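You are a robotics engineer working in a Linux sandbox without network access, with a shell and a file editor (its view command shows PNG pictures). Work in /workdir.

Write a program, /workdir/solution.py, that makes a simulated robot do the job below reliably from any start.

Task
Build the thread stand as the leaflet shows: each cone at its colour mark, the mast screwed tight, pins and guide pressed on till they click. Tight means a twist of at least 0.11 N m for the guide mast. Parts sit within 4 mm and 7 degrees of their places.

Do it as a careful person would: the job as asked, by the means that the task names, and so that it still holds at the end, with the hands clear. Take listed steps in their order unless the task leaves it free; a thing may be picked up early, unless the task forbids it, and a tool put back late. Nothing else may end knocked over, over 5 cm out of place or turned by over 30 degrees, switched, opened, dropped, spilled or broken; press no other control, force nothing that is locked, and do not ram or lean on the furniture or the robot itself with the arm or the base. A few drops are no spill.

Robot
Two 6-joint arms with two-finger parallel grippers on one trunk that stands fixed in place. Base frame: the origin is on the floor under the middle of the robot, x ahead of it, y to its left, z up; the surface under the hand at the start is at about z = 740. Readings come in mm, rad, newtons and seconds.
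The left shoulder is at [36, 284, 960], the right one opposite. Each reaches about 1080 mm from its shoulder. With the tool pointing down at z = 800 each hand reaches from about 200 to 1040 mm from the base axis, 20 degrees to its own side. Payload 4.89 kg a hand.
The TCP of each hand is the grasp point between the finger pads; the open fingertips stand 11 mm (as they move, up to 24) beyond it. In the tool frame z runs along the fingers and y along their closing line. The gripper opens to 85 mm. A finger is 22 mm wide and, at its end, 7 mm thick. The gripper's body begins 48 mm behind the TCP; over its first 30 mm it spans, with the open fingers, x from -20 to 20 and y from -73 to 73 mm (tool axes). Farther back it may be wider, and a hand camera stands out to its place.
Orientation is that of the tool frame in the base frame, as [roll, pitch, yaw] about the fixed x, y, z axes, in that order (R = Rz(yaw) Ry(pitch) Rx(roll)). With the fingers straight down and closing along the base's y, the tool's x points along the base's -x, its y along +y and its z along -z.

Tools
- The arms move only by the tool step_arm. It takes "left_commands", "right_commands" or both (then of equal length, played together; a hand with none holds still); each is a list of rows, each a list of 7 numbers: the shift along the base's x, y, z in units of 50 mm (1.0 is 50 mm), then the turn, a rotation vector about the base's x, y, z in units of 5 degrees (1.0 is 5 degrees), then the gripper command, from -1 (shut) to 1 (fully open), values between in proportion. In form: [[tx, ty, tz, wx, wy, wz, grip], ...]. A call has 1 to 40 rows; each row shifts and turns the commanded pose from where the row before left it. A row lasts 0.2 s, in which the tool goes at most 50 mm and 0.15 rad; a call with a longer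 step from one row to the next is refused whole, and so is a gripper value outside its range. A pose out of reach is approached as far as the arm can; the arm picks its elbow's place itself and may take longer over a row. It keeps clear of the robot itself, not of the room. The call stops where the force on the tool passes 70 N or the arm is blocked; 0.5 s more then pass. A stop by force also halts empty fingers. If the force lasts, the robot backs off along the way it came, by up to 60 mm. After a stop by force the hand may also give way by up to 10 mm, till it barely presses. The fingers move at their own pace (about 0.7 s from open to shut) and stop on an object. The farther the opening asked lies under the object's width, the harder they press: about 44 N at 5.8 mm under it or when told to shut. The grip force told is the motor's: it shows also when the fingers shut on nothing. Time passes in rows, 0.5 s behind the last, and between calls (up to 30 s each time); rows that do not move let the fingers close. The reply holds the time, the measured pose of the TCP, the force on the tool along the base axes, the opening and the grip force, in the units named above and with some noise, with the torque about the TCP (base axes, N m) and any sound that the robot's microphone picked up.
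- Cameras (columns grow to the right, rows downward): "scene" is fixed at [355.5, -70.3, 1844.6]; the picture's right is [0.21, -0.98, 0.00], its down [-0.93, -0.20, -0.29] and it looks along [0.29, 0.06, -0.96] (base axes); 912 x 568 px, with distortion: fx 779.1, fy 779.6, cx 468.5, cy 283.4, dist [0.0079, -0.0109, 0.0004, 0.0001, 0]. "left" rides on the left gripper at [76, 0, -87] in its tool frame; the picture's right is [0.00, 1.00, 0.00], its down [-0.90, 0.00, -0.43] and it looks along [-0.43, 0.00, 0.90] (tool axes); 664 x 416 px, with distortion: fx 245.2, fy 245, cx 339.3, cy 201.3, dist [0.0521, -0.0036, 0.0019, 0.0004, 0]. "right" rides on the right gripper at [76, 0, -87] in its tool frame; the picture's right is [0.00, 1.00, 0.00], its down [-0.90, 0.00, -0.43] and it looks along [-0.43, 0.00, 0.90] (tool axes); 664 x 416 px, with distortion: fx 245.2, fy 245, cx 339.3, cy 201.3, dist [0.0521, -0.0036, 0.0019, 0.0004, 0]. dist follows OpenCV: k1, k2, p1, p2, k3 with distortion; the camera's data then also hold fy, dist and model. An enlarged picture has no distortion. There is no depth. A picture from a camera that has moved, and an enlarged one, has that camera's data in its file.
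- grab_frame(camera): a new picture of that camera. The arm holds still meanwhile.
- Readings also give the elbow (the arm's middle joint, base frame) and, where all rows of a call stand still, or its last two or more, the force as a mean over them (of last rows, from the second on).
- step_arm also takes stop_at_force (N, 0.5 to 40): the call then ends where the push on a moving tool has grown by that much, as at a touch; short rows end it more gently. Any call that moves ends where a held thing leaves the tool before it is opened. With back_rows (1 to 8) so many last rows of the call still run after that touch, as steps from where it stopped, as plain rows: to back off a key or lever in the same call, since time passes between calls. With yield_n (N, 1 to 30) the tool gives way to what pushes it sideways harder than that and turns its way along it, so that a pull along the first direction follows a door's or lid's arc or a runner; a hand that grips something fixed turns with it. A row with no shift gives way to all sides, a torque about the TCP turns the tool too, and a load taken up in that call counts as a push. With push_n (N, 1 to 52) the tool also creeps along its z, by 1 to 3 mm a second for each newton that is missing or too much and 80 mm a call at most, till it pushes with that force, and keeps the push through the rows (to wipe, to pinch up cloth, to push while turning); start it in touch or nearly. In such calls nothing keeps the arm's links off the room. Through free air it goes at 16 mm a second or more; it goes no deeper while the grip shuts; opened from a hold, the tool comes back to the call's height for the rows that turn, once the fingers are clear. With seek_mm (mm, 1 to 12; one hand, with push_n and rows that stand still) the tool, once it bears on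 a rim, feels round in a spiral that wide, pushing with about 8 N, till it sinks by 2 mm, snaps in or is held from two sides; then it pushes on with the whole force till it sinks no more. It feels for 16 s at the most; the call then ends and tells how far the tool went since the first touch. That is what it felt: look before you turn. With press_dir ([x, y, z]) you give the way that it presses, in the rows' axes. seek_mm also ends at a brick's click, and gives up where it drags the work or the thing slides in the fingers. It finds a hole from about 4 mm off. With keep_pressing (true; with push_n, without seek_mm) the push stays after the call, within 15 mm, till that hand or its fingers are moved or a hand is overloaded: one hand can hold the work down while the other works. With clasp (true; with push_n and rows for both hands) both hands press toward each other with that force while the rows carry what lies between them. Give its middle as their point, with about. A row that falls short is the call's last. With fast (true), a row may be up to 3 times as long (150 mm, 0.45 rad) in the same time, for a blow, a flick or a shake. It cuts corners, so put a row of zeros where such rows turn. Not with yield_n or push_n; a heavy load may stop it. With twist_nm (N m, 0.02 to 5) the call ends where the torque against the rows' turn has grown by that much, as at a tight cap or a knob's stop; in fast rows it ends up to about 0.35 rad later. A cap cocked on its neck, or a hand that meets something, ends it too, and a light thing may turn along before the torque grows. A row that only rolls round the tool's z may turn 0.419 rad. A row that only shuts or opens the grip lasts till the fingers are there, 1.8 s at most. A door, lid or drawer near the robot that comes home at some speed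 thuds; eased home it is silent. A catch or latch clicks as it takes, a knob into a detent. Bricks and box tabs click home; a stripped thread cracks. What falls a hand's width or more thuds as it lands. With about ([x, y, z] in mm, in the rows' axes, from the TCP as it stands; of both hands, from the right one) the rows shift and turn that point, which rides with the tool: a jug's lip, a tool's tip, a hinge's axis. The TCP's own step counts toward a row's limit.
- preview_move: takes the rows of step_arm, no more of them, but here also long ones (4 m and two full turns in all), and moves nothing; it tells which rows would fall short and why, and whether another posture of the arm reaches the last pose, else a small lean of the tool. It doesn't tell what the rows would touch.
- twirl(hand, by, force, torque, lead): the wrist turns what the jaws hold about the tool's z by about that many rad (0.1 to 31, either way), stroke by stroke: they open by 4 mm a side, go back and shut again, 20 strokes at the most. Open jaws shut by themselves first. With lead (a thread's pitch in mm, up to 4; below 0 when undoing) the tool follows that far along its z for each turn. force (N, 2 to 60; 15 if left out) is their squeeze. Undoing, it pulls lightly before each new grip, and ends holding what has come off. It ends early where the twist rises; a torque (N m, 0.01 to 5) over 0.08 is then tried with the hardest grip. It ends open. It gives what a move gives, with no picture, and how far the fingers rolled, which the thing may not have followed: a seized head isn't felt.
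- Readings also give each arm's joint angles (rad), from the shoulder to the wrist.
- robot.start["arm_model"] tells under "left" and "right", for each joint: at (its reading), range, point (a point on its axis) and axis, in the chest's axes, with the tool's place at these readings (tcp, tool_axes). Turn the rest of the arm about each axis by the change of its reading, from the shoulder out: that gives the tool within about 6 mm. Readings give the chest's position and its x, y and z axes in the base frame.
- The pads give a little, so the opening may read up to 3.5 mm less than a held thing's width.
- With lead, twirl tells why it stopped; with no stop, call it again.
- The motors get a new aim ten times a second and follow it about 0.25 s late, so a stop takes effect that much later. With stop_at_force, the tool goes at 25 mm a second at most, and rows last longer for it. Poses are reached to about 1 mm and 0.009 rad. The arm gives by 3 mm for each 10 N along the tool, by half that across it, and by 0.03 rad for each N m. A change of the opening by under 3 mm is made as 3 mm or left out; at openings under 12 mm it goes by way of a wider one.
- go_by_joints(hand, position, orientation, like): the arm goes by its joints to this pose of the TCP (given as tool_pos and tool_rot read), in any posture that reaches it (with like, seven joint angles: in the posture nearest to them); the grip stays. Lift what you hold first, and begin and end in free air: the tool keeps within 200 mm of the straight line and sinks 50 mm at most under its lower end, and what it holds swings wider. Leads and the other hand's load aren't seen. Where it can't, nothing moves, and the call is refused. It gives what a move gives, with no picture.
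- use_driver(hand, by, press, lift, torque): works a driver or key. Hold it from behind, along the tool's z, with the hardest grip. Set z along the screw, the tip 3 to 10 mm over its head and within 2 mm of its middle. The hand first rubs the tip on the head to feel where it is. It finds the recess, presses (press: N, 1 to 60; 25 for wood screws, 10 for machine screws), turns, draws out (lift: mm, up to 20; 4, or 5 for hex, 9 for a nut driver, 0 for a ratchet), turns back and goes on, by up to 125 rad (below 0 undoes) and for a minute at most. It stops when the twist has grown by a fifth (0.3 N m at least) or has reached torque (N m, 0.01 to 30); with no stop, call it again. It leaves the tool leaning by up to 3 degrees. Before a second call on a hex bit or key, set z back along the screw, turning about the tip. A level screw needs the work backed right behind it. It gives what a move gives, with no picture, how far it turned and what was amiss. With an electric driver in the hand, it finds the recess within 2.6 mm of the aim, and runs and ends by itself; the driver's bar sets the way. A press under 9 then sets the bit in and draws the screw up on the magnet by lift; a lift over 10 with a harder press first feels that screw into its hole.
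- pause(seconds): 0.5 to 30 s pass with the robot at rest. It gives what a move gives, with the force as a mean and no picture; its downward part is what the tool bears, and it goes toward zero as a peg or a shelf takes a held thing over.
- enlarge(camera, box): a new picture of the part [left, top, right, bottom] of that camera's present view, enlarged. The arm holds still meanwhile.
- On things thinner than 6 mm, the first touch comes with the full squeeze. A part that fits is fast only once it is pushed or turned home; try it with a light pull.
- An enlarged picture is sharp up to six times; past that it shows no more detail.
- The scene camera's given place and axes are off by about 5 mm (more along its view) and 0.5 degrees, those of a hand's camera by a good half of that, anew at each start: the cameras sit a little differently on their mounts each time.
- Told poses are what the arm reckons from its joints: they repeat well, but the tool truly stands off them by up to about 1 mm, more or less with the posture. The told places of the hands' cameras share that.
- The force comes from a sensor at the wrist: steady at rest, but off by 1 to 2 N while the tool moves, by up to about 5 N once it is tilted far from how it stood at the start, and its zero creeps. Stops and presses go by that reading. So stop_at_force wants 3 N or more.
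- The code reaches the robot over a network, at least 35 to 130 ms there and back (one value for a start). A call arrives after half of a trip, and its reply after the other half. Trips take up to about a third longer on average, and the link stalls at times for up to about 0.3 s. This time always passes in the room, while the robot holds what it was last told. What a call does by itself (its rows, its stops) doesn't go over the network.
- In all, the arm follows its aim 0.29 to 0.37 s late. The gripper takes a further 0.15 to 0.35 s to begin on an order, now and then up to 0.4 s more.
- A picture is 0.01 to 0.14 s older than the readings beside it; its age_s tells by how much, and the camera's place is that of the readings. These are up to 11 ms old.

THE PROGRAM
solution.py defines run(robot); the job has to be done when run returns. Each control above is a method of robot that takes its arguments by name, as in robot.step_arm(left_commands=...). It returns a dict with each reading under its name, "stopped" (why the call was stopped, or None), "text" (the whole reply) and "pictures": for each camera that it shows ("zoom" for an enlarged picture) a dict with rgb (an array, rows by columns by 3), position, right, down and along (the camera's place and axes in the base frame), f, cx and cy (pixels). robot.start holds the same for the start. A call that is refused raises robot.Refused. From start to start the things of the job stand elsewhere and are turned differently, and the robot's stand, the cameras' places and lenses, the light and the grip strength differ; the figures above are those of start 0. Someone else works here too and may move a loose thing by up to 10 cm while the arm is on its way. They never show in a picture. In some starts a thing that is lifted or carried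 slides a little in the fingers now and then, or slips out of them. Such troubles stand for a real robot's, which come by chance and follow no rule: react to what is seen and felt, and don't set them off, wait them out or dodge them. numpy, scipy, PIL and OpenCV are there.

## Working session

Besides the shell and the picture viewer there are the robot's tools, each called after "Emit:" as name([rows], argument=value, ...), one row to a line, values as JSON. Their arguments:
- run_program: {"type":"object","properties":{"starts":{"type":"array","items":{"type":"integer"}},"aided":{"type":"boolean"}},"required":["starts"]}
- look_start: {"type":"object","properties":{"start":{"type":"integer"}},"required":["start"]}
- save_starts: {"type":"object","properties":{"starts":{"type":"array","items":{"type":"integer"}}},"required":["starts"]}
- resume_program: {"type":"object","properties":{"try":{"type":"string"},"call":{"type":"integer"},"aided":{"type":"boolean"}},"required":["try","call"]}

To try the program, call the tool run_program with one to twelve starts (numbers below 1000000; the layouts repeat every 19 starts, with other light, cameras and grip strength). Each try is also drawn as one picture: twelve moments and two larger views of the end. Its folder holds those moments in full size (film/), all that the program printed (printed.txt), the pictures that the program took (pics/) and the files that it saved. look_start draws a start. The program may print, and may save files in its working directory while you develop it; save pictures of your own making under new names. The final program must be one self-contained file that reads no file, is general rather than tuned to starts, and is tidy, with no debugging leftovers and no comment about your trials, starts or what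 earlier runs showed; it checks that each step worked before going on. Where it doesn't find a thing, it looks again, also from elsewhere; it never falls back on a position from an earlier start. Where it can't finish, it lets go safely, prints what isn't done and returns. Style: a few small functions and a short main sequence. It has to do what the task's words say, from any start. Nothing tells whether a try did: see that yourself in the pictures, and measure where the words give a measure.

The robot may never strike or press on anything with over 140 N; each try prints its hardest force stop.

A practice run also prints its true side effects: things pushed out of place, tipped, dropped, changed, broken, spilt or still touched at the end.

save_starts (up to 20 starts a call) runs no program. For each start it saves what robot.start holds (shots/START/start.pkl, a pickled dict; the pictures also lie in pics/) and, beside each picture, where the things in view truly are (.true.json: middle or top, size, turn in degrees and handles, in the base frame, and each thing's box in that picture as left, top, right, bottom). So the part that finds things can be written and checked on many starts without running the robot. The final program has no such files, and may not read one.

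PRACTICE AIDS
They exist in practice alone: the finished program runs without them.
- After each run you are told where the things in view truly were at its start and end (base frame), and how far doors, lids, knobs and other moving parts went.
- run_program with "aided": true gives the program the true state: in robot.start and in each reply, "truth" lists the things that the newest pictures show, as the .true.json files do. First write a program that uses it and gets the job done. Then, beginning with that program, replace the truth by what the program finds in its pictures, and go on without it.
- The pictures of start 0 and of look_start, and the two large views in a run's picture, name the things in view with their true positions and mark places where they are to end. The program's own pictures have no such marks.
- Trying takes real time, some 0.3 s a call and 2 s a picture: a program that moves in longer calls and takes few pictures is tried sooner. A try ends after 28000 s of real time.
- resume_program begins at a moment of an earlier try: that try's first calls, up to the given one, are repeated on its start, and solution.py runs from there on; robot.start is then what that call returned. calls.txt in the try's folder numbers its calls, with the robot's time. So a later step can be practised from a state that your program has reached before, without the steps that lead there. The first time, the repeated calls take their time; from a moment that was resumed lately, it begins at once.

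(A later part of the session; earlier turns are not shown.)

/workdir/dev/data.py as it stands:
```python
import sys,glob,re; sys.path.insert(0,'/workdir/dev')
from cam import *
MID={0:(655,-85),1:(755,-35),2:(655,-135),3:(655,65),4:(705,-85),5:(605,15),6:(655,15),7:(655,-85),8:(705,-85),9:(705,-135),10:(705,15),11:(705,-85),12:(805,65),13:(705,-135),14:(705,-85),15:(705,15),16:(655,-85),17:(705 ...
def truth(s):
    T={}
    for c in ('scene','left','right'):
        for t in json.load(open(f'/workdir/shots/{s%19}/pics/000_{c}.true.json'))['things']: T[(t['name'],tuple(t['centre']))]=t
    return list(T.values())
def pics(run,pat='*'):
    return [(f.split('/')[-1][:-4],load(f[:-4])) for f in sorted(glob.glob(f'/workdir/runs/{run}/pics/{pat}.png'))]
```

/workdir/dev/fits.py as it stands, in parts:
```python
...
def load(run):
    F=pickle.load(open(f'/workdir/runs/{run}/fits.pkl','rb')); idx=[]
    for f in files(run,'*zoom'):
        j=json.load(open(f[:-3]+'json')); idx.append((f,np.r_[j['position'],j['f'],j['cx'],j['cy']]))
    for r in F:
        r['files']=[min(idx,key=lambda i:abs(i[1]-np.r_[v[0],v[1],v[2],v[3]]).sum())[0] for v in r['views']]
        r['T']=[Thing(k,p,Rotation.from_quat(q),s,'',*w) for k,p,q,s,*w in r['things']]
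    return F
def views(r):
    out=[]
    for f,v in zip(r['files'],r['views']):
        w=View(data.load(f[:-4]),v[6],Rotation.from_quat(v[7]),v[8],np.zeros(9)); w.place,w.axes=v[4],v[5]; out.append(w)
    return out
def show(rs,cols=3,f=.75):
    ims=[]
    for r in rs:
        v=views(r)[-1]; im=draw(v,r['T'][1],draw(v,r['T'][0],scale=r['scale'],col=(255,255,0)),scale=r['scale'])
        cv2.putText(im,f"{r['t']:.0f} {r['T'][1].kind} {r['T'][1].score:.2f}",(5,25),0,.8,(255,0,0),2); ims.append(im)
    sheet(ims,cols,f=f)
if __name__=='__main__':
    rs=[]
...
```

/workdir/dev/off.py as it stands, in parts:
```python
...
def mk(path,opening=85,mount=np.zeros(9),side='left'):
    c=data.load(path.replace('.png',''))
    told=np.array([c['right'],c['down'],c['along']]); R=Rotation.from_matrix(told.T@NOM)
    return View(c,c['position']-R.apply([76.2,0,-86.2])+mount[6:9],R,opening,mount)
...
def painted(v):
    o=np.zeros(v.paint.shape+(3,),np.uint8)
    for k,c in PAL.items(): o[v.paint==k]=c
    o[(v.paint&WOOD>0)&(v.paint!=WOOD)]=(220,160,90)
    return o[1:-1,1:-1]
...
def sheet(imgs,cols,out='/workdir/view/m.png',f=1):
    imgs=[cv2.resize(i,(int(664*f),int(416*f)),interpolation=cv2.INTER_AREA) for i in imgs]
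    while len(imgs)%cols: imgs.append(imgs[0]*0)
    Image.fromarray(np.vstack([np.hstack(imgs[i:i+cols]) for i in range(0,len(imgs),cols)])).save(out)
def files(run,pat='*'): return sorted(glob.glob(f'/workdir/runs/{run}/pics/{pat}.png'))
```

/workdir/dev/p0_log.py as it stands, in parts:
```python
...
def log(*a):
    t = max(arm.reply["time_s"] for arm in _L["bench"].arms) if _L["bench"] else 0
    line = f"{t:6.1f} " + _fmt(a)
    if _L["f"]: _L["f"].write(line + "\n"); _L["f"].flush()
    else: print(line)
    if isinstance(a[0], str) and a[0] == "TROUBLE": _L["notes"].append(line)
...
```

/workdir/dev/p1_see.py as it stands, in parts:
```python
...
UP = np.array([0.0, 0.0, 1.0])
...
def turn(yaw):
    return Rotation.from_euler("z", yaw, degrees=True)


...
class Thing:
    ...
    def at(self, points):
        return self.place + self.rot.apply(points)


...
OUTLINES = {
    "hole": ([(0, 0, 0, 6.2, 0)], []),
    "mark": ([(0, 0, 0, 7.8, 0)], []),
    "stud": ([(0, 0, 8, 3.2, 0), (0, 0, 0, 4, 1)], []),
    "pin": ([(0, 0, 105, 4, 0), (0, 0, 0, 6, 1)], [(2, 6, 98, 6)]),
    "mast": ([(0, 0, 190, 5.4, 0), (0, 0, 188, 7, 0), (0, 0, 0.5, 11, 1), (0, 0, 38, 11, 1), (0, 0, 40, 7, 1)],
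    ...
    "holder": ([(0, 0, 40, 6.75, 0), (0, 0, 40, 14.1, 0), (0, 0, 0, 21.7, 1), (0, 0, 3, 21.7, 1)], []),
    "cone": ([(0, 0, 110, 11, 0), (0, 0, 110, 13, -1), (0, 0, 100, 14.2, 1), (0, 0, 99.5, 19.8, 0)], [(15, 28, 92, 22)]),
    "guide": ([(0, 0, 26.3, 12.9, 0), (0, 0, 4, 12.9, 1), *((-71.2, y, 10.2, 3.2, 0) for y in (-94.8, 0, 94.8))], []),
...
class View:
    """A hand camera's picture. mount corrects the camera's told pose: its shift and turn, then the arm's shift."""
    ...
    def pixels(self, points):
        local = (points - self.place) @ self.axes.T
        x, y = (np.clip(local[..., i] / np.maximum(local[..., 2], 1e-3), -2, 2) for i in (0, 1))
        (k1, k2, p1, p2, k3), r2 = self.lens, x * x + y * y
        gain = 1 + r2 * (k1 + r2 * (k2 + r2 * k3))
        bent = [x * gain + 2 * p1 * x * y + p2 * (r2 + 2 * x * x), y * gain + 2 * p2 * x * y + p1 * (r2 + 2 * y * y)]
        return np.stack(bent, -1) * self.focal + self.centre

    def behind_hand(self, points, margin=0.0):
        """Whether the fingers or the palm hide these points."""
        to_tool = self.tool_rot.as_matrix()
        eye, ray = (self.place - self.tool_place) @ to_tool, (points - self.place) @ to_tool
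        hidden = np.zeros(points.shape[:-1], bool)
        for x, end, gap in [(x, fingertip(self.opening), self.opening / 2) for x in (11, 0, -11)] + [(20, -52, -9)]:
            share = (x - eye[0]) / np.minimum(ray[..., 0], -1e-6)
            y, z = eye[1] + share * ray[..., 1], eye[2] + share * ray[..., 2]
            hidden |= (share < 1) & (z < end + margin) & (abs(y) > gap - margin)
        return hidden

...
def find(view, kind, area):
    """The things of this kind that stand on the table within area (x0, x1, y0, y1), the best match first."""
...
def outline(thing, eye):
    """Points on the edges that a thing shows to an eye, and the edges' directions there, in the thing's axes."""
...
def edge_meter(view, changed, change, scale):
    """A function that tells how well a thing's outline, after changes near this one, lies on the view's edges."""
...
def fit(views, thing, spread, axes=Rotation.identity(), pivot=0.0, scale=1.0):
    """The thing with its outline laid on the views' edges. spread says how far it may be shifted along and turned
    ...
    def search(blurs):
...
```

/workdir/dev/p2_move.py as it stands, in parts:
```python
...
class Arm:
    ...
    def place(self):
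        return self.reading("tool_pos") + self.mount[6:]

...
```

View /workdir/view/m.png

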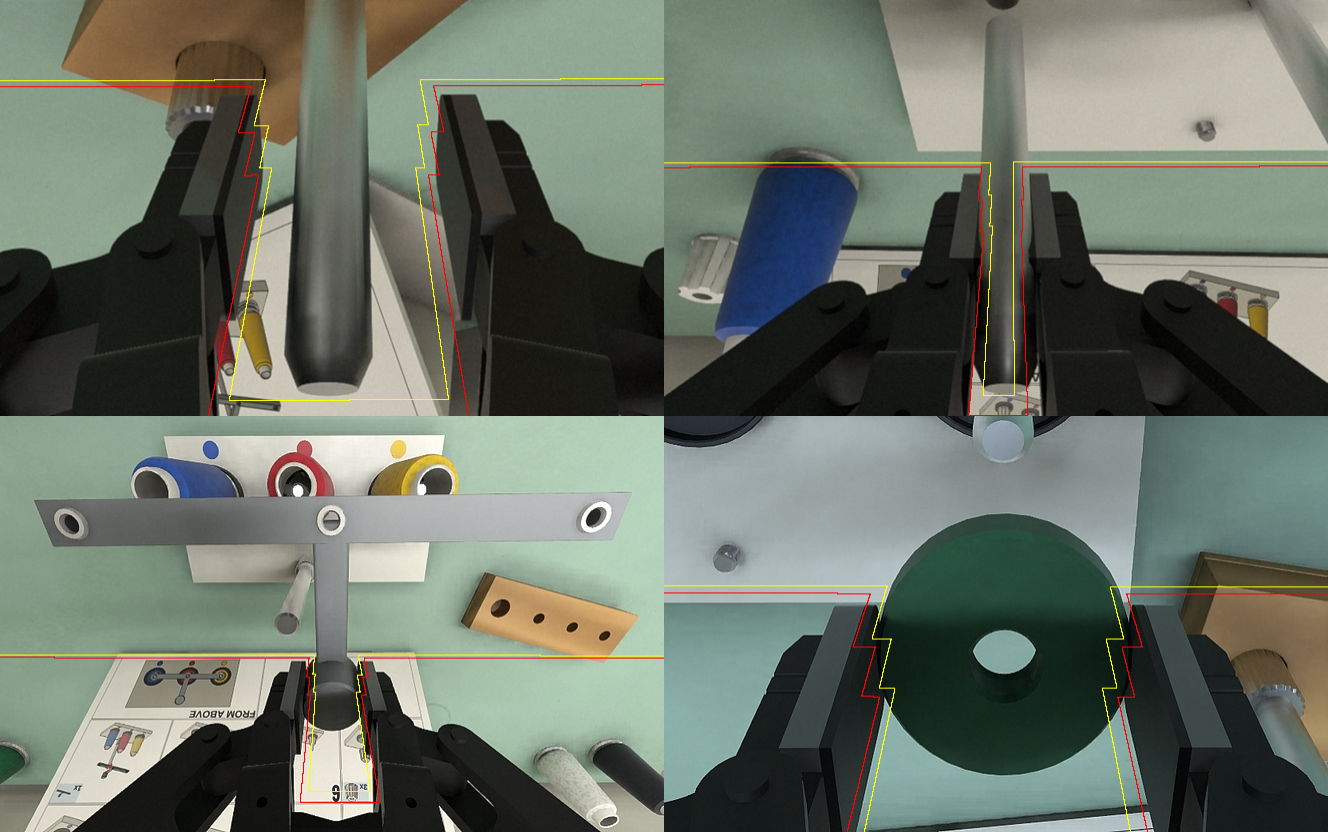

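```bash
cd /workdir; for f in runs/013*/log.txt runs/014*/log.txt; do echo $f; awk '/==/{k=$3 $4} /truth/{t=$0} /held/{print k, t, $0}' $f | python3 -c "
import sys,re
for l in sys.stdin:
    m=re.search(r'truth \w+ \[(.*?)\] tilt (\S+)',l); v=[float(x) for x in m.group(1).split()]
    if max(map(abs,v))>2.5 and 'guide' not in l or 'FAR' in l: print('  ',l.split()[0],v,m.group(2),l[l.index('held'):].strip())
"; done
```

```text
runs/013_start0/log.txt
   ('pin',0) [-8.1, -0.2, 0.4] 0 held [(([1.2, 0.2, -0.0]), ([0.1, -1.1, 0.0]), 0.27), (([26.1, 0.7, 4.8]), ([-0.3, -13.6, -0.0]), 0.5), (([26.0, 0.4, 4.8]), ([-0.4, -13.5,  0.0]), 0.49)]
   ('pin',0) [-21.2, -0.9, 0.7] 14 held [(([0.5, -0.1, 0.0]), ([-0.3, -0.3, -0.0]), 0.49), (([1.0, -0.2, 0.1]), ([-0.5, -2.3, 0.0]), 0.52), (([0.6, -0.2, 0.0]), ([-0.3, -0.4, 0.0]), 0.48)]
   ('pin',0) [-21.5, -0.6, 0.4] 14 held [(([1.0, 0.1, 0.0]), ([-0.1, -0.6, -0.0]), 0.49), (([5.9, -0.1, -6.3]), ([0.4, -6.1, -0.0]), 0.41), (([1.0, -0.1, 0.0]), ([-0.2, -0.6, 0.0]), 0.47)]
   ('pin',0) [-13.6, 2.2, -0.3] 17 held [(([1.7, -0.3, 0.0]), ([-0.9, -1.2, -0.0]), 0.49), (([2.4, -0.9, 0.0]), ([-1.3, -1.5, -0.0]), 0.53), (([1.3, -0.5, 0.0]), ([-1.0, -0.9, 0.0]), 0.44)]
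   ('pin',0) [-13.7, 1.8, -0.5] 18 held [(([0.8, 0.3, 0.0]), ([-0.2, -0.2, 0.0]), 0.53), (([0.2, 0.3, 2.0]), ([-0.0, 1.3, 0.0]), 0.49), (([0.7, 0.2, 0.0]), ([-0.2, -0.1, 0.0]), 0.44)]
runs/013_start12/log.txt
   ('pin',0) [-6.4, 0.2, 0.4] 0 held [(([1.0, 1.2, 0.0]), ([0.1, 0.2, -0.0]), 0.38), (([25.8, 1.2, 10.9]), ([0.7, -13.5,  0.0]), 0.5), (([26.1, 0.9, 10.9]), ([0.6, -13.5,  0.0]), 0.46)]
   ('pin',0) [-22.2, -0.5, 0.3] 14 held [(([1.0, 0.3, 0.0]), ([-0.1, -0.5, 0.0]), 0.5), (([10.5, 0.2, 0.6]), ([-0.1, -7.5, -0.0]), 0.49), (([0.7, 0.1, 0.0]), ([-0.3, -0.5, 0.0]), 0.5)]
   ('pin',0) [-22.1, -0.4, -0.3] 14 held [(([0.0, 0.1, -0.0]), ([-0.5, 0.5, 0.0]), 0.51), (([4.0, -0.1, -3.4]), ([-0.5, -5.4, 0.0]), 0.47), (([0.1, -0.4, -0.0]), ([-0.7, 0.5, -0.0]), 0.47)]
runs/013_start3/log.txt
   ('pin',0) [-3.1, 0.9, 1.4] 0 held [(([-0.5, -0.2, -0.0]), ([-0.3, -0.1, 0.0]), 0.53), (([32.2, 1.9, 9.8]), ([0.0, -16.6,  0.0]), 0.52), (([-0.8, 0.0, -0.0]), ([-0.2, -0.0, 0.0]), 0.57)]
   ('pin',1) [-2.6, 0.1, 0.6] 0 held [(([-0.5, -0.1, -0.0]), ([-0.2, 0.1, 0.0]), 0.59), (([35.9, 1.0, 8.3]), ([-0.2, -17.1,  0.0]), 0.5), (([-0.6, -0.1, -0.0]), ([-0.2, 0.1, 0.0]), 0.59)]
   ('pin',2) [-2.9, 0.4, 0.3] 1 held [(([-1.0, -0.3, 0.0]), ([0.2, 0.5, 0.0]), 0.63), (([-1.3, -0.3, 0.1]), ([0.1, 2.9, -0.0]), 0.64), (([-0.8, -0.2, 0.0]), ([0.1, 0.5, -0.0]), 0.74)]
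   ('holder',0) [-2.6, -0.1, 0.4] 0 held [(([-1.7, -0.1, -0.0]), ([0.1, 0.2, -0.0]), 0.63), (([-1.5, -0.0, -0.3]), ([0.2, 0.5, -0.0]), 0.64), (([-1.7, -0.1, -0.0]), ([0.1, 0.2, -0.0]), 0.63)]
   ('holder',1) [-2.7, 0.7, 0.4] 0 held [(([-1.1, -0.2, -0.1]), ([-0.0, -0.2, 0.0]), 0.68), (([-0.6, -0.3, -1.0]), ([-0.2, 0.5, -0.0]), 0.71), (([-1.1, -0.2, -0.1]), ([-0.0, -0.2, 0.0]), 0.68)]
   ('holder',2) [-3.2, 0.3, 1.2] 0 held [(([-0.6, -0.0, 0.0]), ([-0.1, 0.5, 0.0]), 0.64), (([-1.0, -0.1, 0.4]), ([-0.2, 0.3, 0.0]), 0.65), (([-0.6, -0.0, 0.0]), ([-0.1, 0.5, 0.0]), 0.64)]
runs/014_start0/log.txt
   ('pad',1) [1.0, 1.0, -0.2] 0 held [-0.3 0.5 -0.0][0.1 0.4 0.0] 0.55 | [2.5 0.4 -3.9][-0.0 -2.8 -0.0] 0.66 | FAR
   ('cone',0) [2.8, 1.0, -0.6] 0 held [-0.9 0.7 -0.0][-0.4 0.7 -0.0] 0.57 | [-1.3 0.7 -0.4][-0.4 1.1 0.0] 0.58 |
runs/014_start1/log.txt
   ('pin',2) [-2.8, -0.1, 1.8] 0 held [-1.7 0.3 -0.0][0.2 0.0 0.0] 0.69 | [-1.4 -0.0 -1.3][0.0 1.5 0.0] 0.72 |
   ('mast',1) [-4.4, 0.2, 2.0] 1 held [-0.2 -0.2 0.0][0.0 -0.0 0.0] 0.50 | [4.2 0.1 0.0][0.1 -1.2 -0.0] 0.48 |
   ('mast',1) [-4.2, 0.0, 2.1] 1 held [0.6 -0.1 0.0][-0.1 0.2 -0.0] 0.43 | [3.9 -0.8 2.4][-0.3 -2.6 0.0] 0.50 | FAR
runs/014_start12/log.txt
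   ('pin',2) [-12.7, -0.4, 0.1] 1 held [-0.8 0.7 0.0][0.1 -0.1 0.0] 0.31 | [21.5 -1.4 8.3][-0.5 -10.1 -0.0] 0.39 | FAR
   ('pin',2) [-26.0, 0.9, 0.4] 10 held [-1.0 0.2 0.0][-0.1 0.0 -0.0] 0.41 | [2.1 0.0 0.0][-0.1 -1.0 0.0] 0.38 |
   ('pin',2) [-25.8, 1.1, 0.2] 10 held [-0.1 0.2 -0.0][-0.0 -0.0 0.0] 0.39 | [1.0 0.2 3.9][-0.0 -0.3 0.0] 0.38 |
runs/014_start2/log.txt
   ('pin',0) [-1.0, 0.2, -7.0] 0 held [-0.5 0.7 -0.0][-0.2 0.8 0.0] 0.29 | [1.8 0.9 -9.2][-0.0 -0.1 -0.0] 0.54 | FAR
   ('pin',2) [-7.7, -0.2, 0.3] 1 held [-2.6 0.2 -0.1][-0.4 -1.7 -0.0] 0.51 | [-5.4 0.1 -0.7][-0.6 0.8 0.0] 0.62 | FAR
   ('pad',2) [-1.5, -0.4, -1.0] 0 held [-1.1 0.3 -0.1][0.0 1.2 0.0] 0.59 | [2.1 0.2 -4.6][-0.0 -2.2 0.0] 0.73 | FAR
   ('cone',2) [0.2, -2.6, 1.5] 0 held [1.2 -1.0 0.1][0.1 0.6 -0.0] 0.62 | [2.1 -2.0 0.9][-0.4 -0.2 0.0] 0.67 |
runs/014_start4/log.txt
   ('mast',1) [-1.3, -0.1, 0.8] 0 held [1.8 0.6 0.0][-0.0 0.5 0.0] 0.33 | [5.8 2.1 0.7][0.4 -1.3 -0.0] 0.40 | FAR
   ('mast',1) [-4.8, -2.1, 0.9] 1 held [-0.7 -0.7 0.0][-0.1 -0.0 -0.0] 0.33 | [-13.4 -1.5  1.1][-0.5 7.3 0.0] 0.39 | FAR
   ('mast',1) [-3.3, -0.8, 1.5] 6 held [3.0 0.4 0.0][0.0 0.5 0.0] 0.35 | [2.9 0.4 5.6][0.0 -2.3 0.0] 0.48 | FAR
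runs/014_start5/log.txt
```

```bash
cd /workdir/dev; sed -i 's/\[(20, -52, -9)\]/[(20, -58, -9)]/' p1_see.py; cat > t14.py <<'E'
"""in-hand fit test with perturbed priors"""
from fits import *
import re,sys,time
from multiprocessing import Pool
def cases(kind):
    out=[]
    for run in sorted(p.split('/')[-1] for p in glob.glob('/workdir/runs/01[4-9]_*')):
        F=load(run); L=open(f'/workdir/runs/{run}/log.txt').read().splitlines()
        for i,l in enumerate(L):
            if ' held ' in l and l[7:11]=='held':
                t=float(l[:6]); nxt=[x for x in L[i+1:i+6] if ' tap ' in x]
                rs=[r for r in F if abs(r['t']-t)<.06][1:]
                if rs and rs[0]['T'][0].kind==kind and nxt:
                    v=[float(x) for x in re.findall(r'-?\d+\.\d+',nxt[0])]
                    if v[3]<-2.8: out.append((run,t,rs,'FAR' in l))
    return out
H={'pin':70,'mast':150,'dish':5,'pad':4.5,'holder':25,'cone':86,'guide':16}
def one(a):
    (run,t,rs,far),seed=a; rg=np.random.default_rng(seed); p1_see.RANDOM=rg
    ref=rs[-1]['T'][1] if len(rs)==3 else rs[int(far)]['T'][1]; ref=replace(ref,shown=(-1,999))
    v=views(rs[0]); vf=views(rs[-1]); axes=turn((v[0].tool_rot*Rotation.from_euler('y',180,degrees=True)).as_euler('ZYX',degrees=True)[0])
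    h=H[ref.kind]; d=np.array([rg.uniform(-1,1),rg.uniform(-.7,.7),rg.uniform(0,10)*(seed%2)]); pitch=rg.uniform(-4,4)*(seed%3==0)
    rot=Rotation.from_rotvec(axes.apply([0,pitch,0]),degrees=True)*ref.rot
    prior=replace(ref,place=ref.at(UP*h)+axes.apply(d)-rot.apply(UP*h),rot=rot)
    res=[]
    for m in METHODS:
        f=m(v,vf,prior,axes,h,rs[0]['scale']); res.append([*axes.inv().apply(f.place-ref.place),f.score])
    return res
def two(v,vf,prior,axes,h,sc,S1=(1,.6,.1,.3,.7,1),S2=(1.2,1,4,.5,2.5,3),mg=.05):
    g=np.array([1,1,1,1,1,prior.kind=='guide'])
    n=fit(v,prior,g*S1,axes,0,sc); f=fit(v,prior,g*S2,axes,h,sc); return f if f.score>n.score+mg else n
def single(v,vf,prior,axes,h,sc): return fit(v,prior,np.array([1,1,1,1,1,prior.kind=='guide'])*(.8,.8,4,.4,2,2),axes,h,sc)
def both(v,vf,prior,axes,h,sc): return fit(v+vf,prior,np.array([1,1,1,1,1,prior.kind=='guide'])*(.8,.8,4,.4,2,2),axes,h,sc)
def foot(v,vf,prior,axes,h,sc):
    f=single(v,vf,prior,axes,h,sc); return replace(f,place=fit(vf,replace(f,shown=(-1,40)),[.7,.4,0,0,0,0],axes).place)
if __name__=='__main__':
  for kind in sys.argv[1:]:
    METHODS=[two,single]+([both,foot] if kind in('pin','mast') else [])
    C=cases(kind); t=time.time()
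    with Pool(4) as P: R=np.array(P.map(one,[(c,s+6*i) for i,c in enumerate(C) for s in range(6)]))
    print(kind,len(C),round(time.time()-t))
    for i,m in enumerate(METHODS):
        e=np.hypot(*R[:,i,:2].T); print('  ',m.__name__,'mean',R[:,i].mean(0),'xy pct',np.percentile(e,[50,80,95,100]),'z',np.percentile(abs(R[:,i,2]),[50,95]),'minscore',R[:,i,3].min().round(2))
E
nproc; OMP_NUM_THREADS=1 timeout 570 python3 t14.py pin mast dish pad holder cone
```

```text
2
pin 17 32
   two mean [-0.13 -0.    0.1   0.51] xy pct [0.31 0.58 2.14 5.61] z [0.11 2.43] minscore 0.27
   single mean [ 0.14 -0.02 -0.41  0.51] xy pct [0.29 0.49 0.77 7.67] z [0.46 1.45] minscore 0.25
   both mean [ 0.27 -0.01 -0.26  0.53] xy pct [0.15 0.32 0.51 8.37] z [0.29 1.25] minscore 0.31
   foot mean [ 0.24  0.   -0.41  0.51] xy pct [0.18 0.4  0.64 8.  ] z [0.47 1.58] minscore 0.25
mast 1 4
   two mean [ 1.38 -0.53  0.38  0.4 ] xy pct [1.68 2.44 2.66 2.73] z [0.13 1.22] minscore 0.39
   single mean [ 1.8  -0.55  0.35  0.41] xy pct [2.48 2.83 2.87 2.88] z [0.38 0.67] minscore 0.4
   both mean [ 0.08 -0.34  0.32  0.46] xy pct [0.35 0.36 0.37 0.37] z [0.28 0.68] minscore 0.46
   foot mean [ 0.53 -0.35  0.35  0.41] xy pct [0.68 0.85 0.9  0.91] z [0.45 0.62] minscore 0.4
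dish 15 21
   two mean [ 0.19  0.01 -0.32  0.81] xy pct [0.12 0.51 0.9  1.39] z [0.15 1.25] minscore 0.7
   single mean [ 0.38  0.02 -0.58  0.81] xy pct [0.4  0.6  0.83 0.98] z [0.57 1.21] minscore 0.7
pad 15 18
   two mean [-0.1   0.03  0.16  0.69] xy pct [0.11 0.82 1.2  1.43] z [0.13 1.71] minscore 0.57
   single mean [-0.05  0.03  0.09  0.7 ] xy pct [0.4  0.76 1.03 1.29] z [0.58 1.44] minscore 0.59
holder 15 18
   two mean [ 0.08  0.01 -0.21  0.56] xy pct [0.11 0.26 0.38 0.62] z [0.13 0.88] minscore 0.45
   single mean [ 0.16  0.01 -0.38  0.57] xy pct [0.15 0.29 0.4  0.52] z [0.33 0.87] minscore 0.47
cone 12 19
   two mean [-0.61 -0.1   0.14  0.59] xy pct [0.67 1.57 2.33 3.4 ] z [0.11 0.8 ] minscore 0.51
   single mean [-0.69 -0.17  0.18  0.59] xy pct [0.91 1.75 2.52 3.2 ] z [0.27 0.89] minscore 0.52
```

```bash
cd /workdir/dev; cat > t15.py <<'E'
from t14 import *
import t14
C=cases('cone'); rs=[c[2][0] for c in C][::2][:4]
F=load('014_start0'); rs+=[r for r in F if r['T'][0].kind=='cone'][4:5]+[r for r in F if r['T'][0].kind=='cone'][:1]
show(rs)
t14.METHODS=[both]
for i,c in enumerate(cases('pin')):
    for s in range(6):
        r=np.array(one((c,s+6*i)))[0]
        if np.hypot(*r[:2])>1: print(c[:2],s,r)
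E
python3 t15.py
```

```text
('014_start12', 114.8) 3 [-2.56  0.96 -1.34  0.4 ]
```

View /workdir/view/m.png

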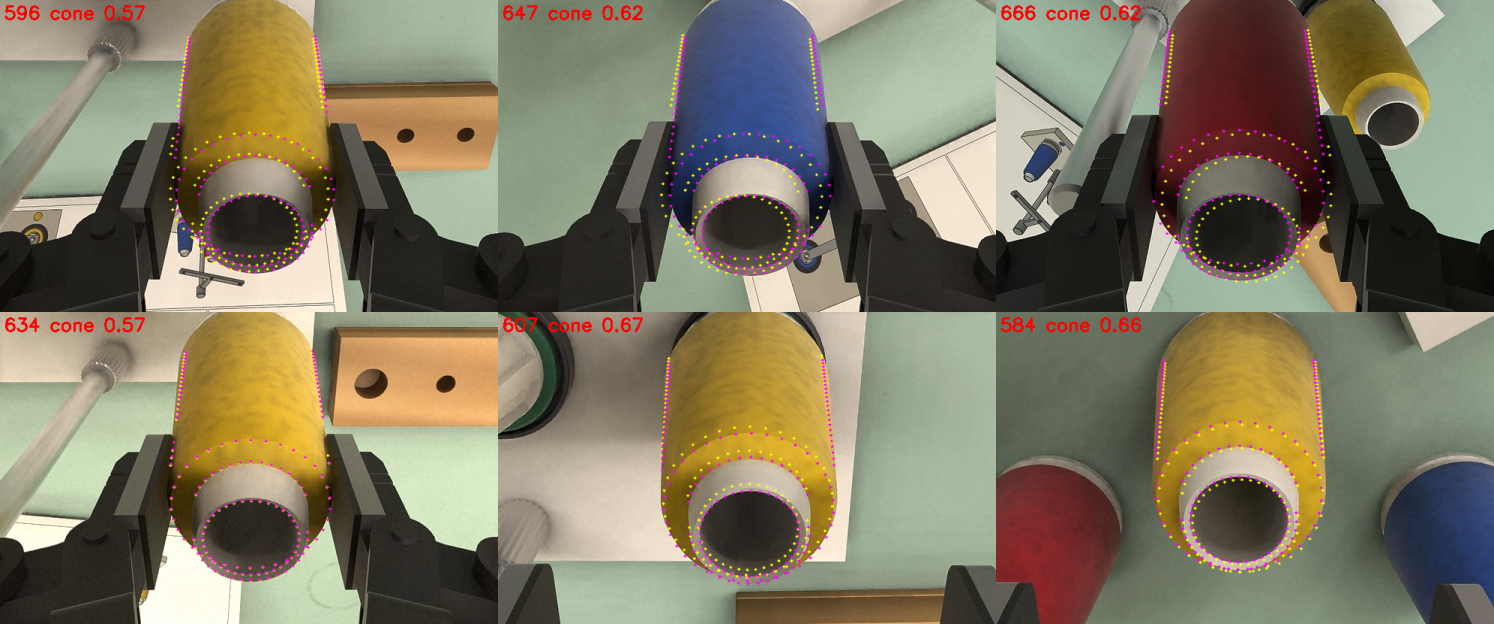

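```bash
cd /workdir/dev; cat > t16.py <<'E'
from fits import *
import json
from scipy.optimize import minimize
def raw(run,r):
    v=views(r)[0]; best=min(files(run,'*[th]t'),key=lambda f:abs(np.array(json.load(open(f[:-3]+'json'))['position'])-v.picture['position']).sum())
    c=data.load(best[:-4])
    if abs(np.array(c['position'])-v.picture['position']).sum()>1: return None
    w=View(c,v.tool_place,v.tool_rot,v.opening,np.zeros(9)); w.place,w.axes=v.place,v.axes; return w
if __name__=='__main__':
  S=[]
  for run in ('014_start0','014_start2','014_start5','014_start4'):
    for r in load(run):
        if r['T'][0].kind=='cone' and abs(r['T'][1].place[2]-740)<.1:
            w=raw(run,r)
            if w: S.append((w,r['T'][1]))
  print(len(S))
  def sc(z,R,blur=1):
    OUTLINES['cone']=([(0,0,z,R,1)],[])
    return np.mean([edge_meter(v,lambda c:replace(t,place=t.place+c[:3]),np.zeros(6),1)(np.zeros((1,6)),blur).mean() for v,t in S])
  Rs=np.arange(25,31.1,.5); print('   ',Rs)
  for z in (0,2,4,6,8,10): print(z,np.array([sc(z,R) for R in Rs]))
  OUTLINES['cone']=([(0,0,0,29,1)],[(15, 28, 92, 22)])
  ims=[]
  for v,t in S[:12:2]:
    u=v.pixels(t.at(UP*20)).astype(int); im=cv2.getRectSubPix(v.picture['rgb'],(166,104),(float(u[0]),float(u[1]))); im=cv2.resize(im,None,fx=4,fy=4,interpolation=cv2.INTER_CUBIC)
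    for p in v.pixels(t.at(outline(t,v.place)[0])): cv2.circle(im,tuple(np.int32((p-u+[82.5,51.5]+.5)*4-.5)),1,(255,0,255),-1)
    ims.append(im)
  sheet(ims,3,f=.75)
E
python3 t16.py
```

```text
12
    [25.  25.5 26.  26.5 27.  27.5 28.  28.5 29.  29.5 30.  30.5 31. ]
0 [0.65 0.69 0.71 0.71 0.7  0.67 0.63 0.59 0.55 0.52 0.51 0.51 0.5 ]
2 [0.63 0.68 0.71 0.72 0.71 0.7  0.67 0.62 0.58 0.54 0.52 0.51 0.51]
4 [0.6  0.66 0.7  0.72 0.73 0.72 0.69 0.66 0.61 0.57 0.53 0.51 0.5 ]
6 [0.56 0.63 0.68 0.72 0.73 0.73 0.71 0.69 0.65 0.6  0.56 0.52 0.51]
8 [0.5  0.58 0.65 0.7  0.73 0.74 0.73 0.71 0.67 0.63 0.59 0.55 0.52]
10 [0.45 0.53 0.61 0.67 0.72 0.74 0.74 0.73 0.7  0.66 0.61 0.57 0.54]
```

View /workdir/view/m.png

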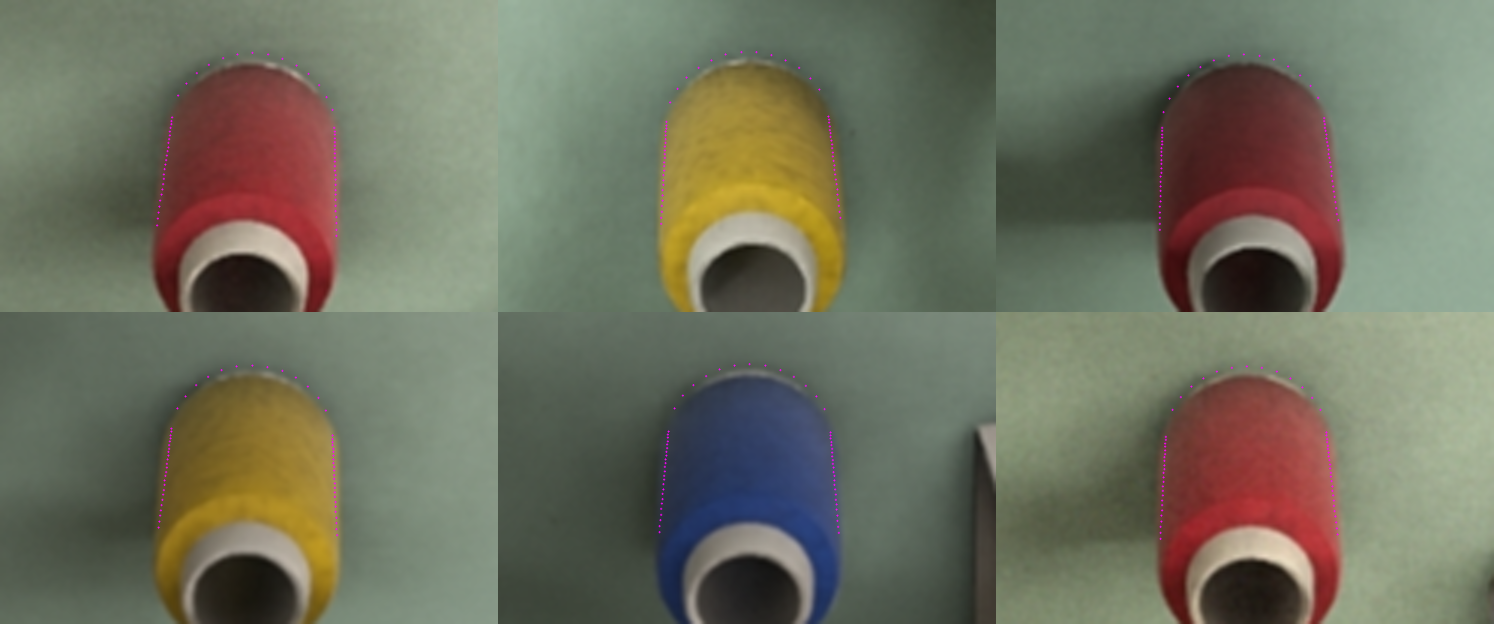

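```bash
cd /workdir/dev; python3 - <<'E'
s=open('p1_see.py').read()
s=s.replace('''(0, 0, 99.5, 19.8, 0)], [(15, 28, 92, 22)]),''','''(0, 0, 99.5, 19.8, 0),
              (0, 0, 8, 27.6, 1), (0, 0, 5, 29, 1)], [(15, 28, 92, 22)]),''')
open('p1_see.py','w').write(s)
E
cat > t17.py <<'E'
from off import *
ims=[]
for run,ks in(('014_start12',(-47,-46,-30)),('014_start1',(-47,-46,-29))):
    f=files(run,'*[th]t')
    for k in ks:
        v=mk(f[k]); ims+=[v.picture['rgb'],painted(v)]; print(f[k])
sheet(ims[0:12:2][:3]+ims[1:12:2][:3]+ims[0:12:2][3:]+ims[1:12:2][3:],3,f=.8)
E
python3 t17.py
```

```text
Traceback (most recent call last):
  File "/workdir/dev/t17.py", line 6, in <module>
    v=mk(f[k]); ims+=[v.picture['rgb'],painted(v)]; print(f[k])
         ~^^^
IndexError: list index out of range
```

View /workdir/view/m.png

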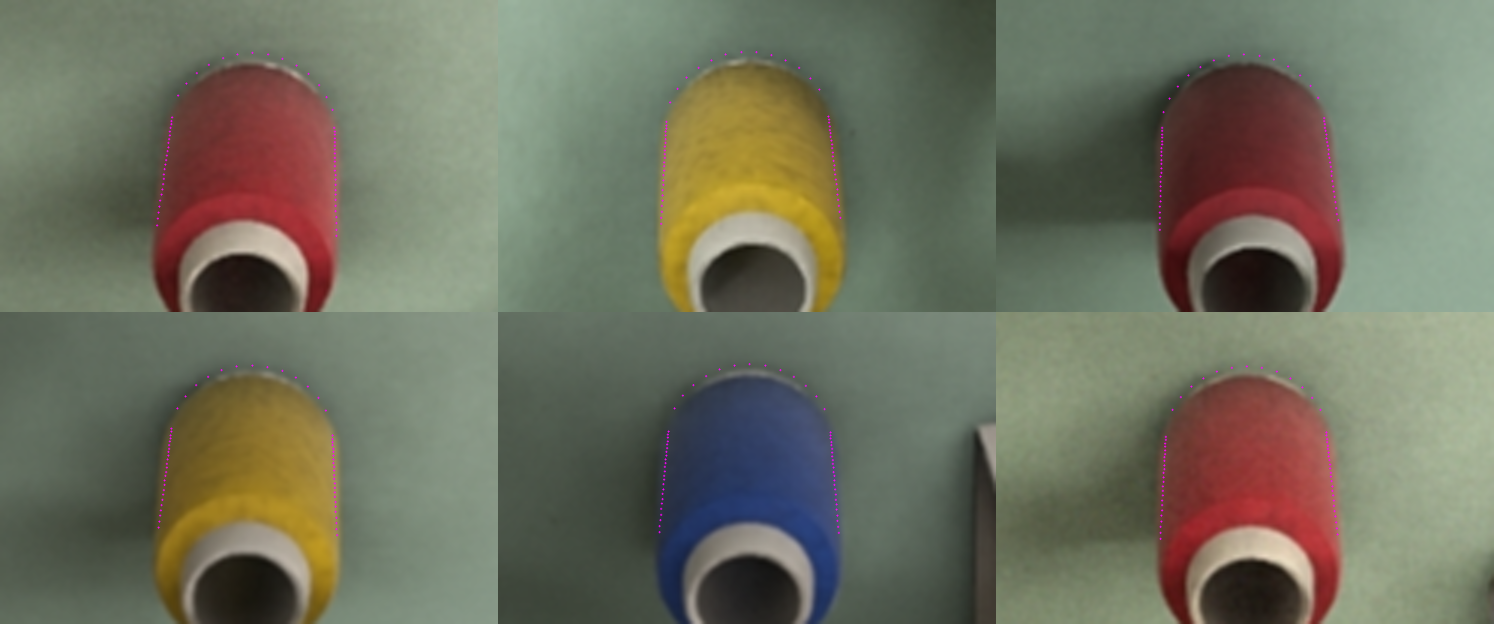

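```bash
cd /workdir; for r in 014_start12 014_start1 014_start2 013_start0; do ls runs/$r/pics/*.png | wc -l; ls runs/$r/pics/ | grep png | tail -32 | tr '\n' ' '; echo; done
```

```text
106
275_left.png 279_right.png 281_right.png 283_right.png 286_left.png 288_left.png 290_left.png 293_left.png 296_right.png 298_right.png 301_left.png 303_left.png 306_left.png 308_left.png 311_right.png 313_right.png 316_left.png 319_left.png 321_left.png 323_left.png 325_left.png 328_right.png 330_right.png 332_right.png 336_left.png 338_left.png 340_left.png 342_left.png 344_left.png 347_right.png 349_right.png 351_right.png 
169
476_right.png 478_right.png 481_left.png 483_left.png 485_left.png 487_left.png 491_right.png 493_right.png 495_right.png 498_left.png 500_left.png 502_left.png 504_left.png 507_right.png 509_right.png 511_right.png 515_left.png 517_left.png 519_left.png 521_left.png 523_left.png 526_right.png 528_right.png 530_right.png 533_left.png 535_left.png 537_left.png 540_left.png 542_left.png 545_right.png 547_right.png 549_right.png 
141
369_left.png 371_left.png 373_left.png 376_right.png 378_right.png 380_right.png 382_right.png 383_zoom.png 386_zoom.png 392_zoom.png 393_zoom.png 399_zoom.png 401_right.png 402_zoom.png 405_zoom.png 410_zoom.png 411_zoom.png 419_zoom.png 421_right.png 422_zoom.png 425_zoom.png 430_zoom.png 431_zoom.png 438_zoom.png 441_right.png 442_zoom.png 445_zoom.png 450_zoom.png 451_zoom.png 457_zoom.png 458_zoom.png 476_zoom.png 
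52
050_left.png 051_zoom.png 054_zoom.png 061_zoom.png 062_zoom.png 063_zoom.png 070_zoom.png 071_zoom.png 072_zoom.png 094_zoom.png 095_zoom.png 096_zoom.png 151_left.png 154_left.png 156_left.png 158_left.png 160_left.png 164_right.png 166_right.png 168_right.png 172_left.png 173_zoom.png 176_zoom.png 182_zoom.png 183_zoom.png 184_zoom.png 191_zoom.png 192_zoom.png 193_zoom.png 215_zoom.png 216_zoom.png 217_zoom.png 
```

```bash
cd /workdir/dev; sed -i "s/'\*\[th\]t'/'*[fh]t'/" t16.py; cat > t17.py <<'E'
from off import *
ims=[];ps=[]
for run,ks in(('014_start12',('286_left','288_left','338_left')),('014_start1',('481_left','483_left','485_left'))):
    V=[mk(f'/workdir/runs/{run}/pics/{k}.png') for k in ks]
    ims+=[v.picture['rgb'] for v in V]+[painted(v) for v in V]
sheet(ims,3,f=.8)
E
python3 t17.py
```

```text
(no output)
```

View /workdir/view/m.png

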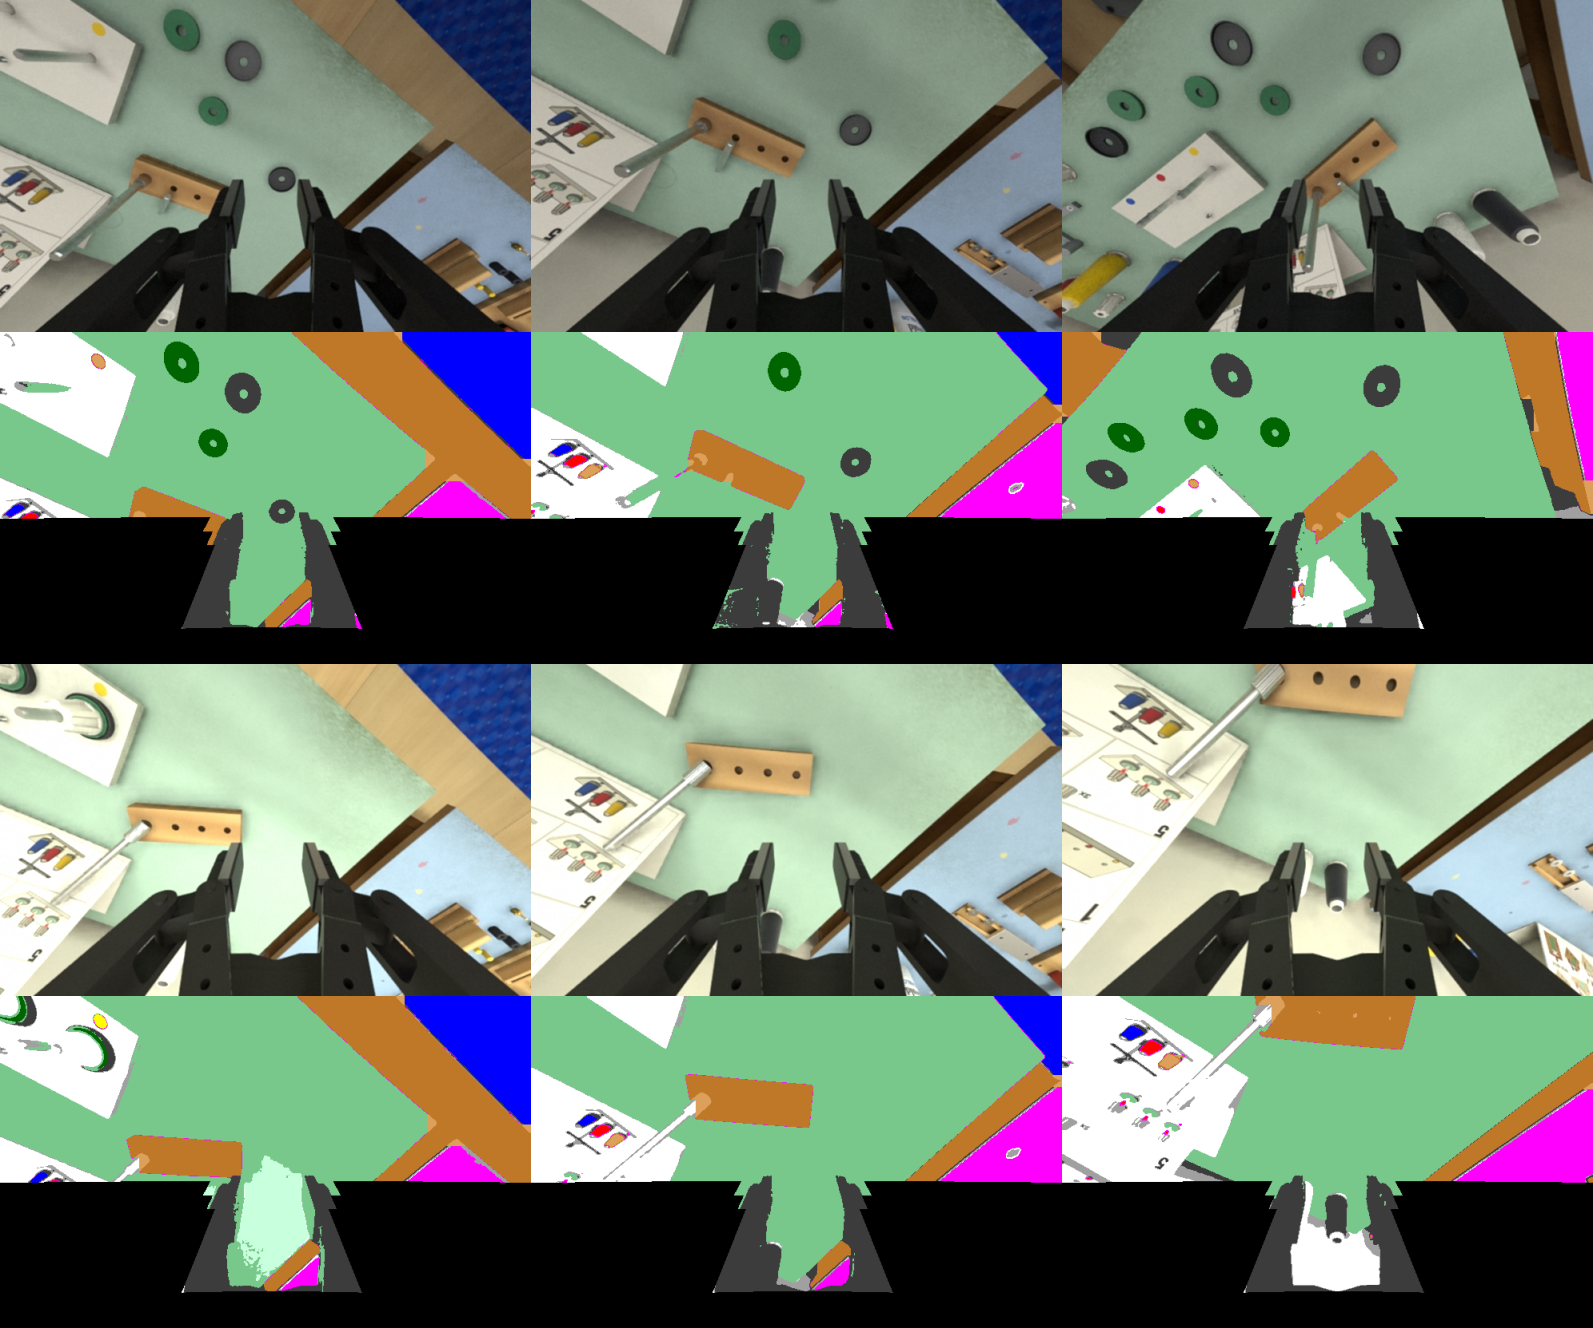

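```bash
cd /workdir/dev; head -12 ../runs/014_start2/log.txt | cut -c1-330; cat > t18.py <<'E'
from off import *
import json
run='014_start2'; ims=[]
fs=[f for f in files(run) if 'zoom' not in f and 'scene' not in f][:26]
for f in fs:
    v=mk(f); r=[t for t in find(v,'rack',(500,1000,0,600))[:1] if t.score>.6]
    if r:
        print(f[-14:],r[0].place,round(r[0].yaw),round(r[0].score,2))
        if r[0].score>.75: ims.append((v,r[0]))
out=[]
for v,t in ims[-3:]:
    im=v.picture['rgb'].copy(); cv2.polylines(im,[np.int32(v.pixels(t.at([[105,35,26],[105,-35,26],[-105,-35,26],[-105,35,26]])))],True,(255,0,255)); out.append(im)
sheet(out+[painted(v) for v,t in ims[-3:]],3,f=.75)
E
python3 t18.py; python3 - <<'E'
import json,glob
for f in glob.glob('/workdir/shots/2/pics/*scene*true.json')+glob.glob('/workdir/shots/2/*scene*true.json'):
    j=json.load(open(f)); j=j if isinstance(j,list) else j.get('things',j)
    print([(t['name'],t['centre']) for t in j if 'pin' in t['name'] or 'mast' in t['name']])
E
```

```text
  29.3 survey [] [('d', 513, 251), ('h', 500, -94), ('p', 585, 351), ('r', 795, 158), ('l', 851, -208), ('d', 575, 141), ('p', 524, -5), ('p', 671, 122), ('d', 539, -209), ('g', 484, -441), ('h', 769, -399), ('cr', 663, -614), ('cb', 662, -376), ('h', 793, -615), ('cy', 914, -478)]
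  41.8 calib 20 [-2.3 1.3 -2.3 0.0 0.0 -0.1 0.5 1.3 0.9 -0.1] [0.08, 0.23]
  59.8 calib 21 [-2.5 -0.9 -0.9 0.1 -0.5 -0.1 -0.4 -0.5 0.9 0.3] [0.07, 0.23]
  59.8 marks ['yellow', 'red', 'blue'] [655.5 -135.5 740.0]
  59.8 == ('pin', 0)
  59.8 grasp pin left [817.2 230.0 821.0 -75.0  0.0  0.0] 38
  66.9   truth pin [-2.6 17.6 0.4] tilt 0 yaw -105.0
  66.9 seen [817.8 244.5 746.0] [0.6 14.5 0.0] [0.0 0.0 0.0] 0.38
  71.9   truth pin [-3.2 3.1 0.4] tilt 0 yaw -105.0
  71.9 low [0.1 -0.1 0.5 0.1 0.1 -0.0] [-1.4 3.0 0.0] 0.73
  80.4 socket [0.7 0.5 0.0] 0.97
  80.4   truth pin [-1.0 0.2 -7.0] tilt 0 yaw -34.0
s/003_left.png [792.33 171.33 740.  ] -103 1.0
s/009_left.png [796. 176. 740.] -104 0.88
s/012_left.png [798. 175. 740.] -105 1.0
s/014_left.png [795.5 157.5 740. ] -106 0.8
[('spool pin', [815.0, 248.0, 798.0]), ('spool pin', [803.0, 202.0, 798.0]), ('spool pin', [791.0, 155.0, 798.0]), ('guide mast', [778.0, 103.0, 841.0])]
```

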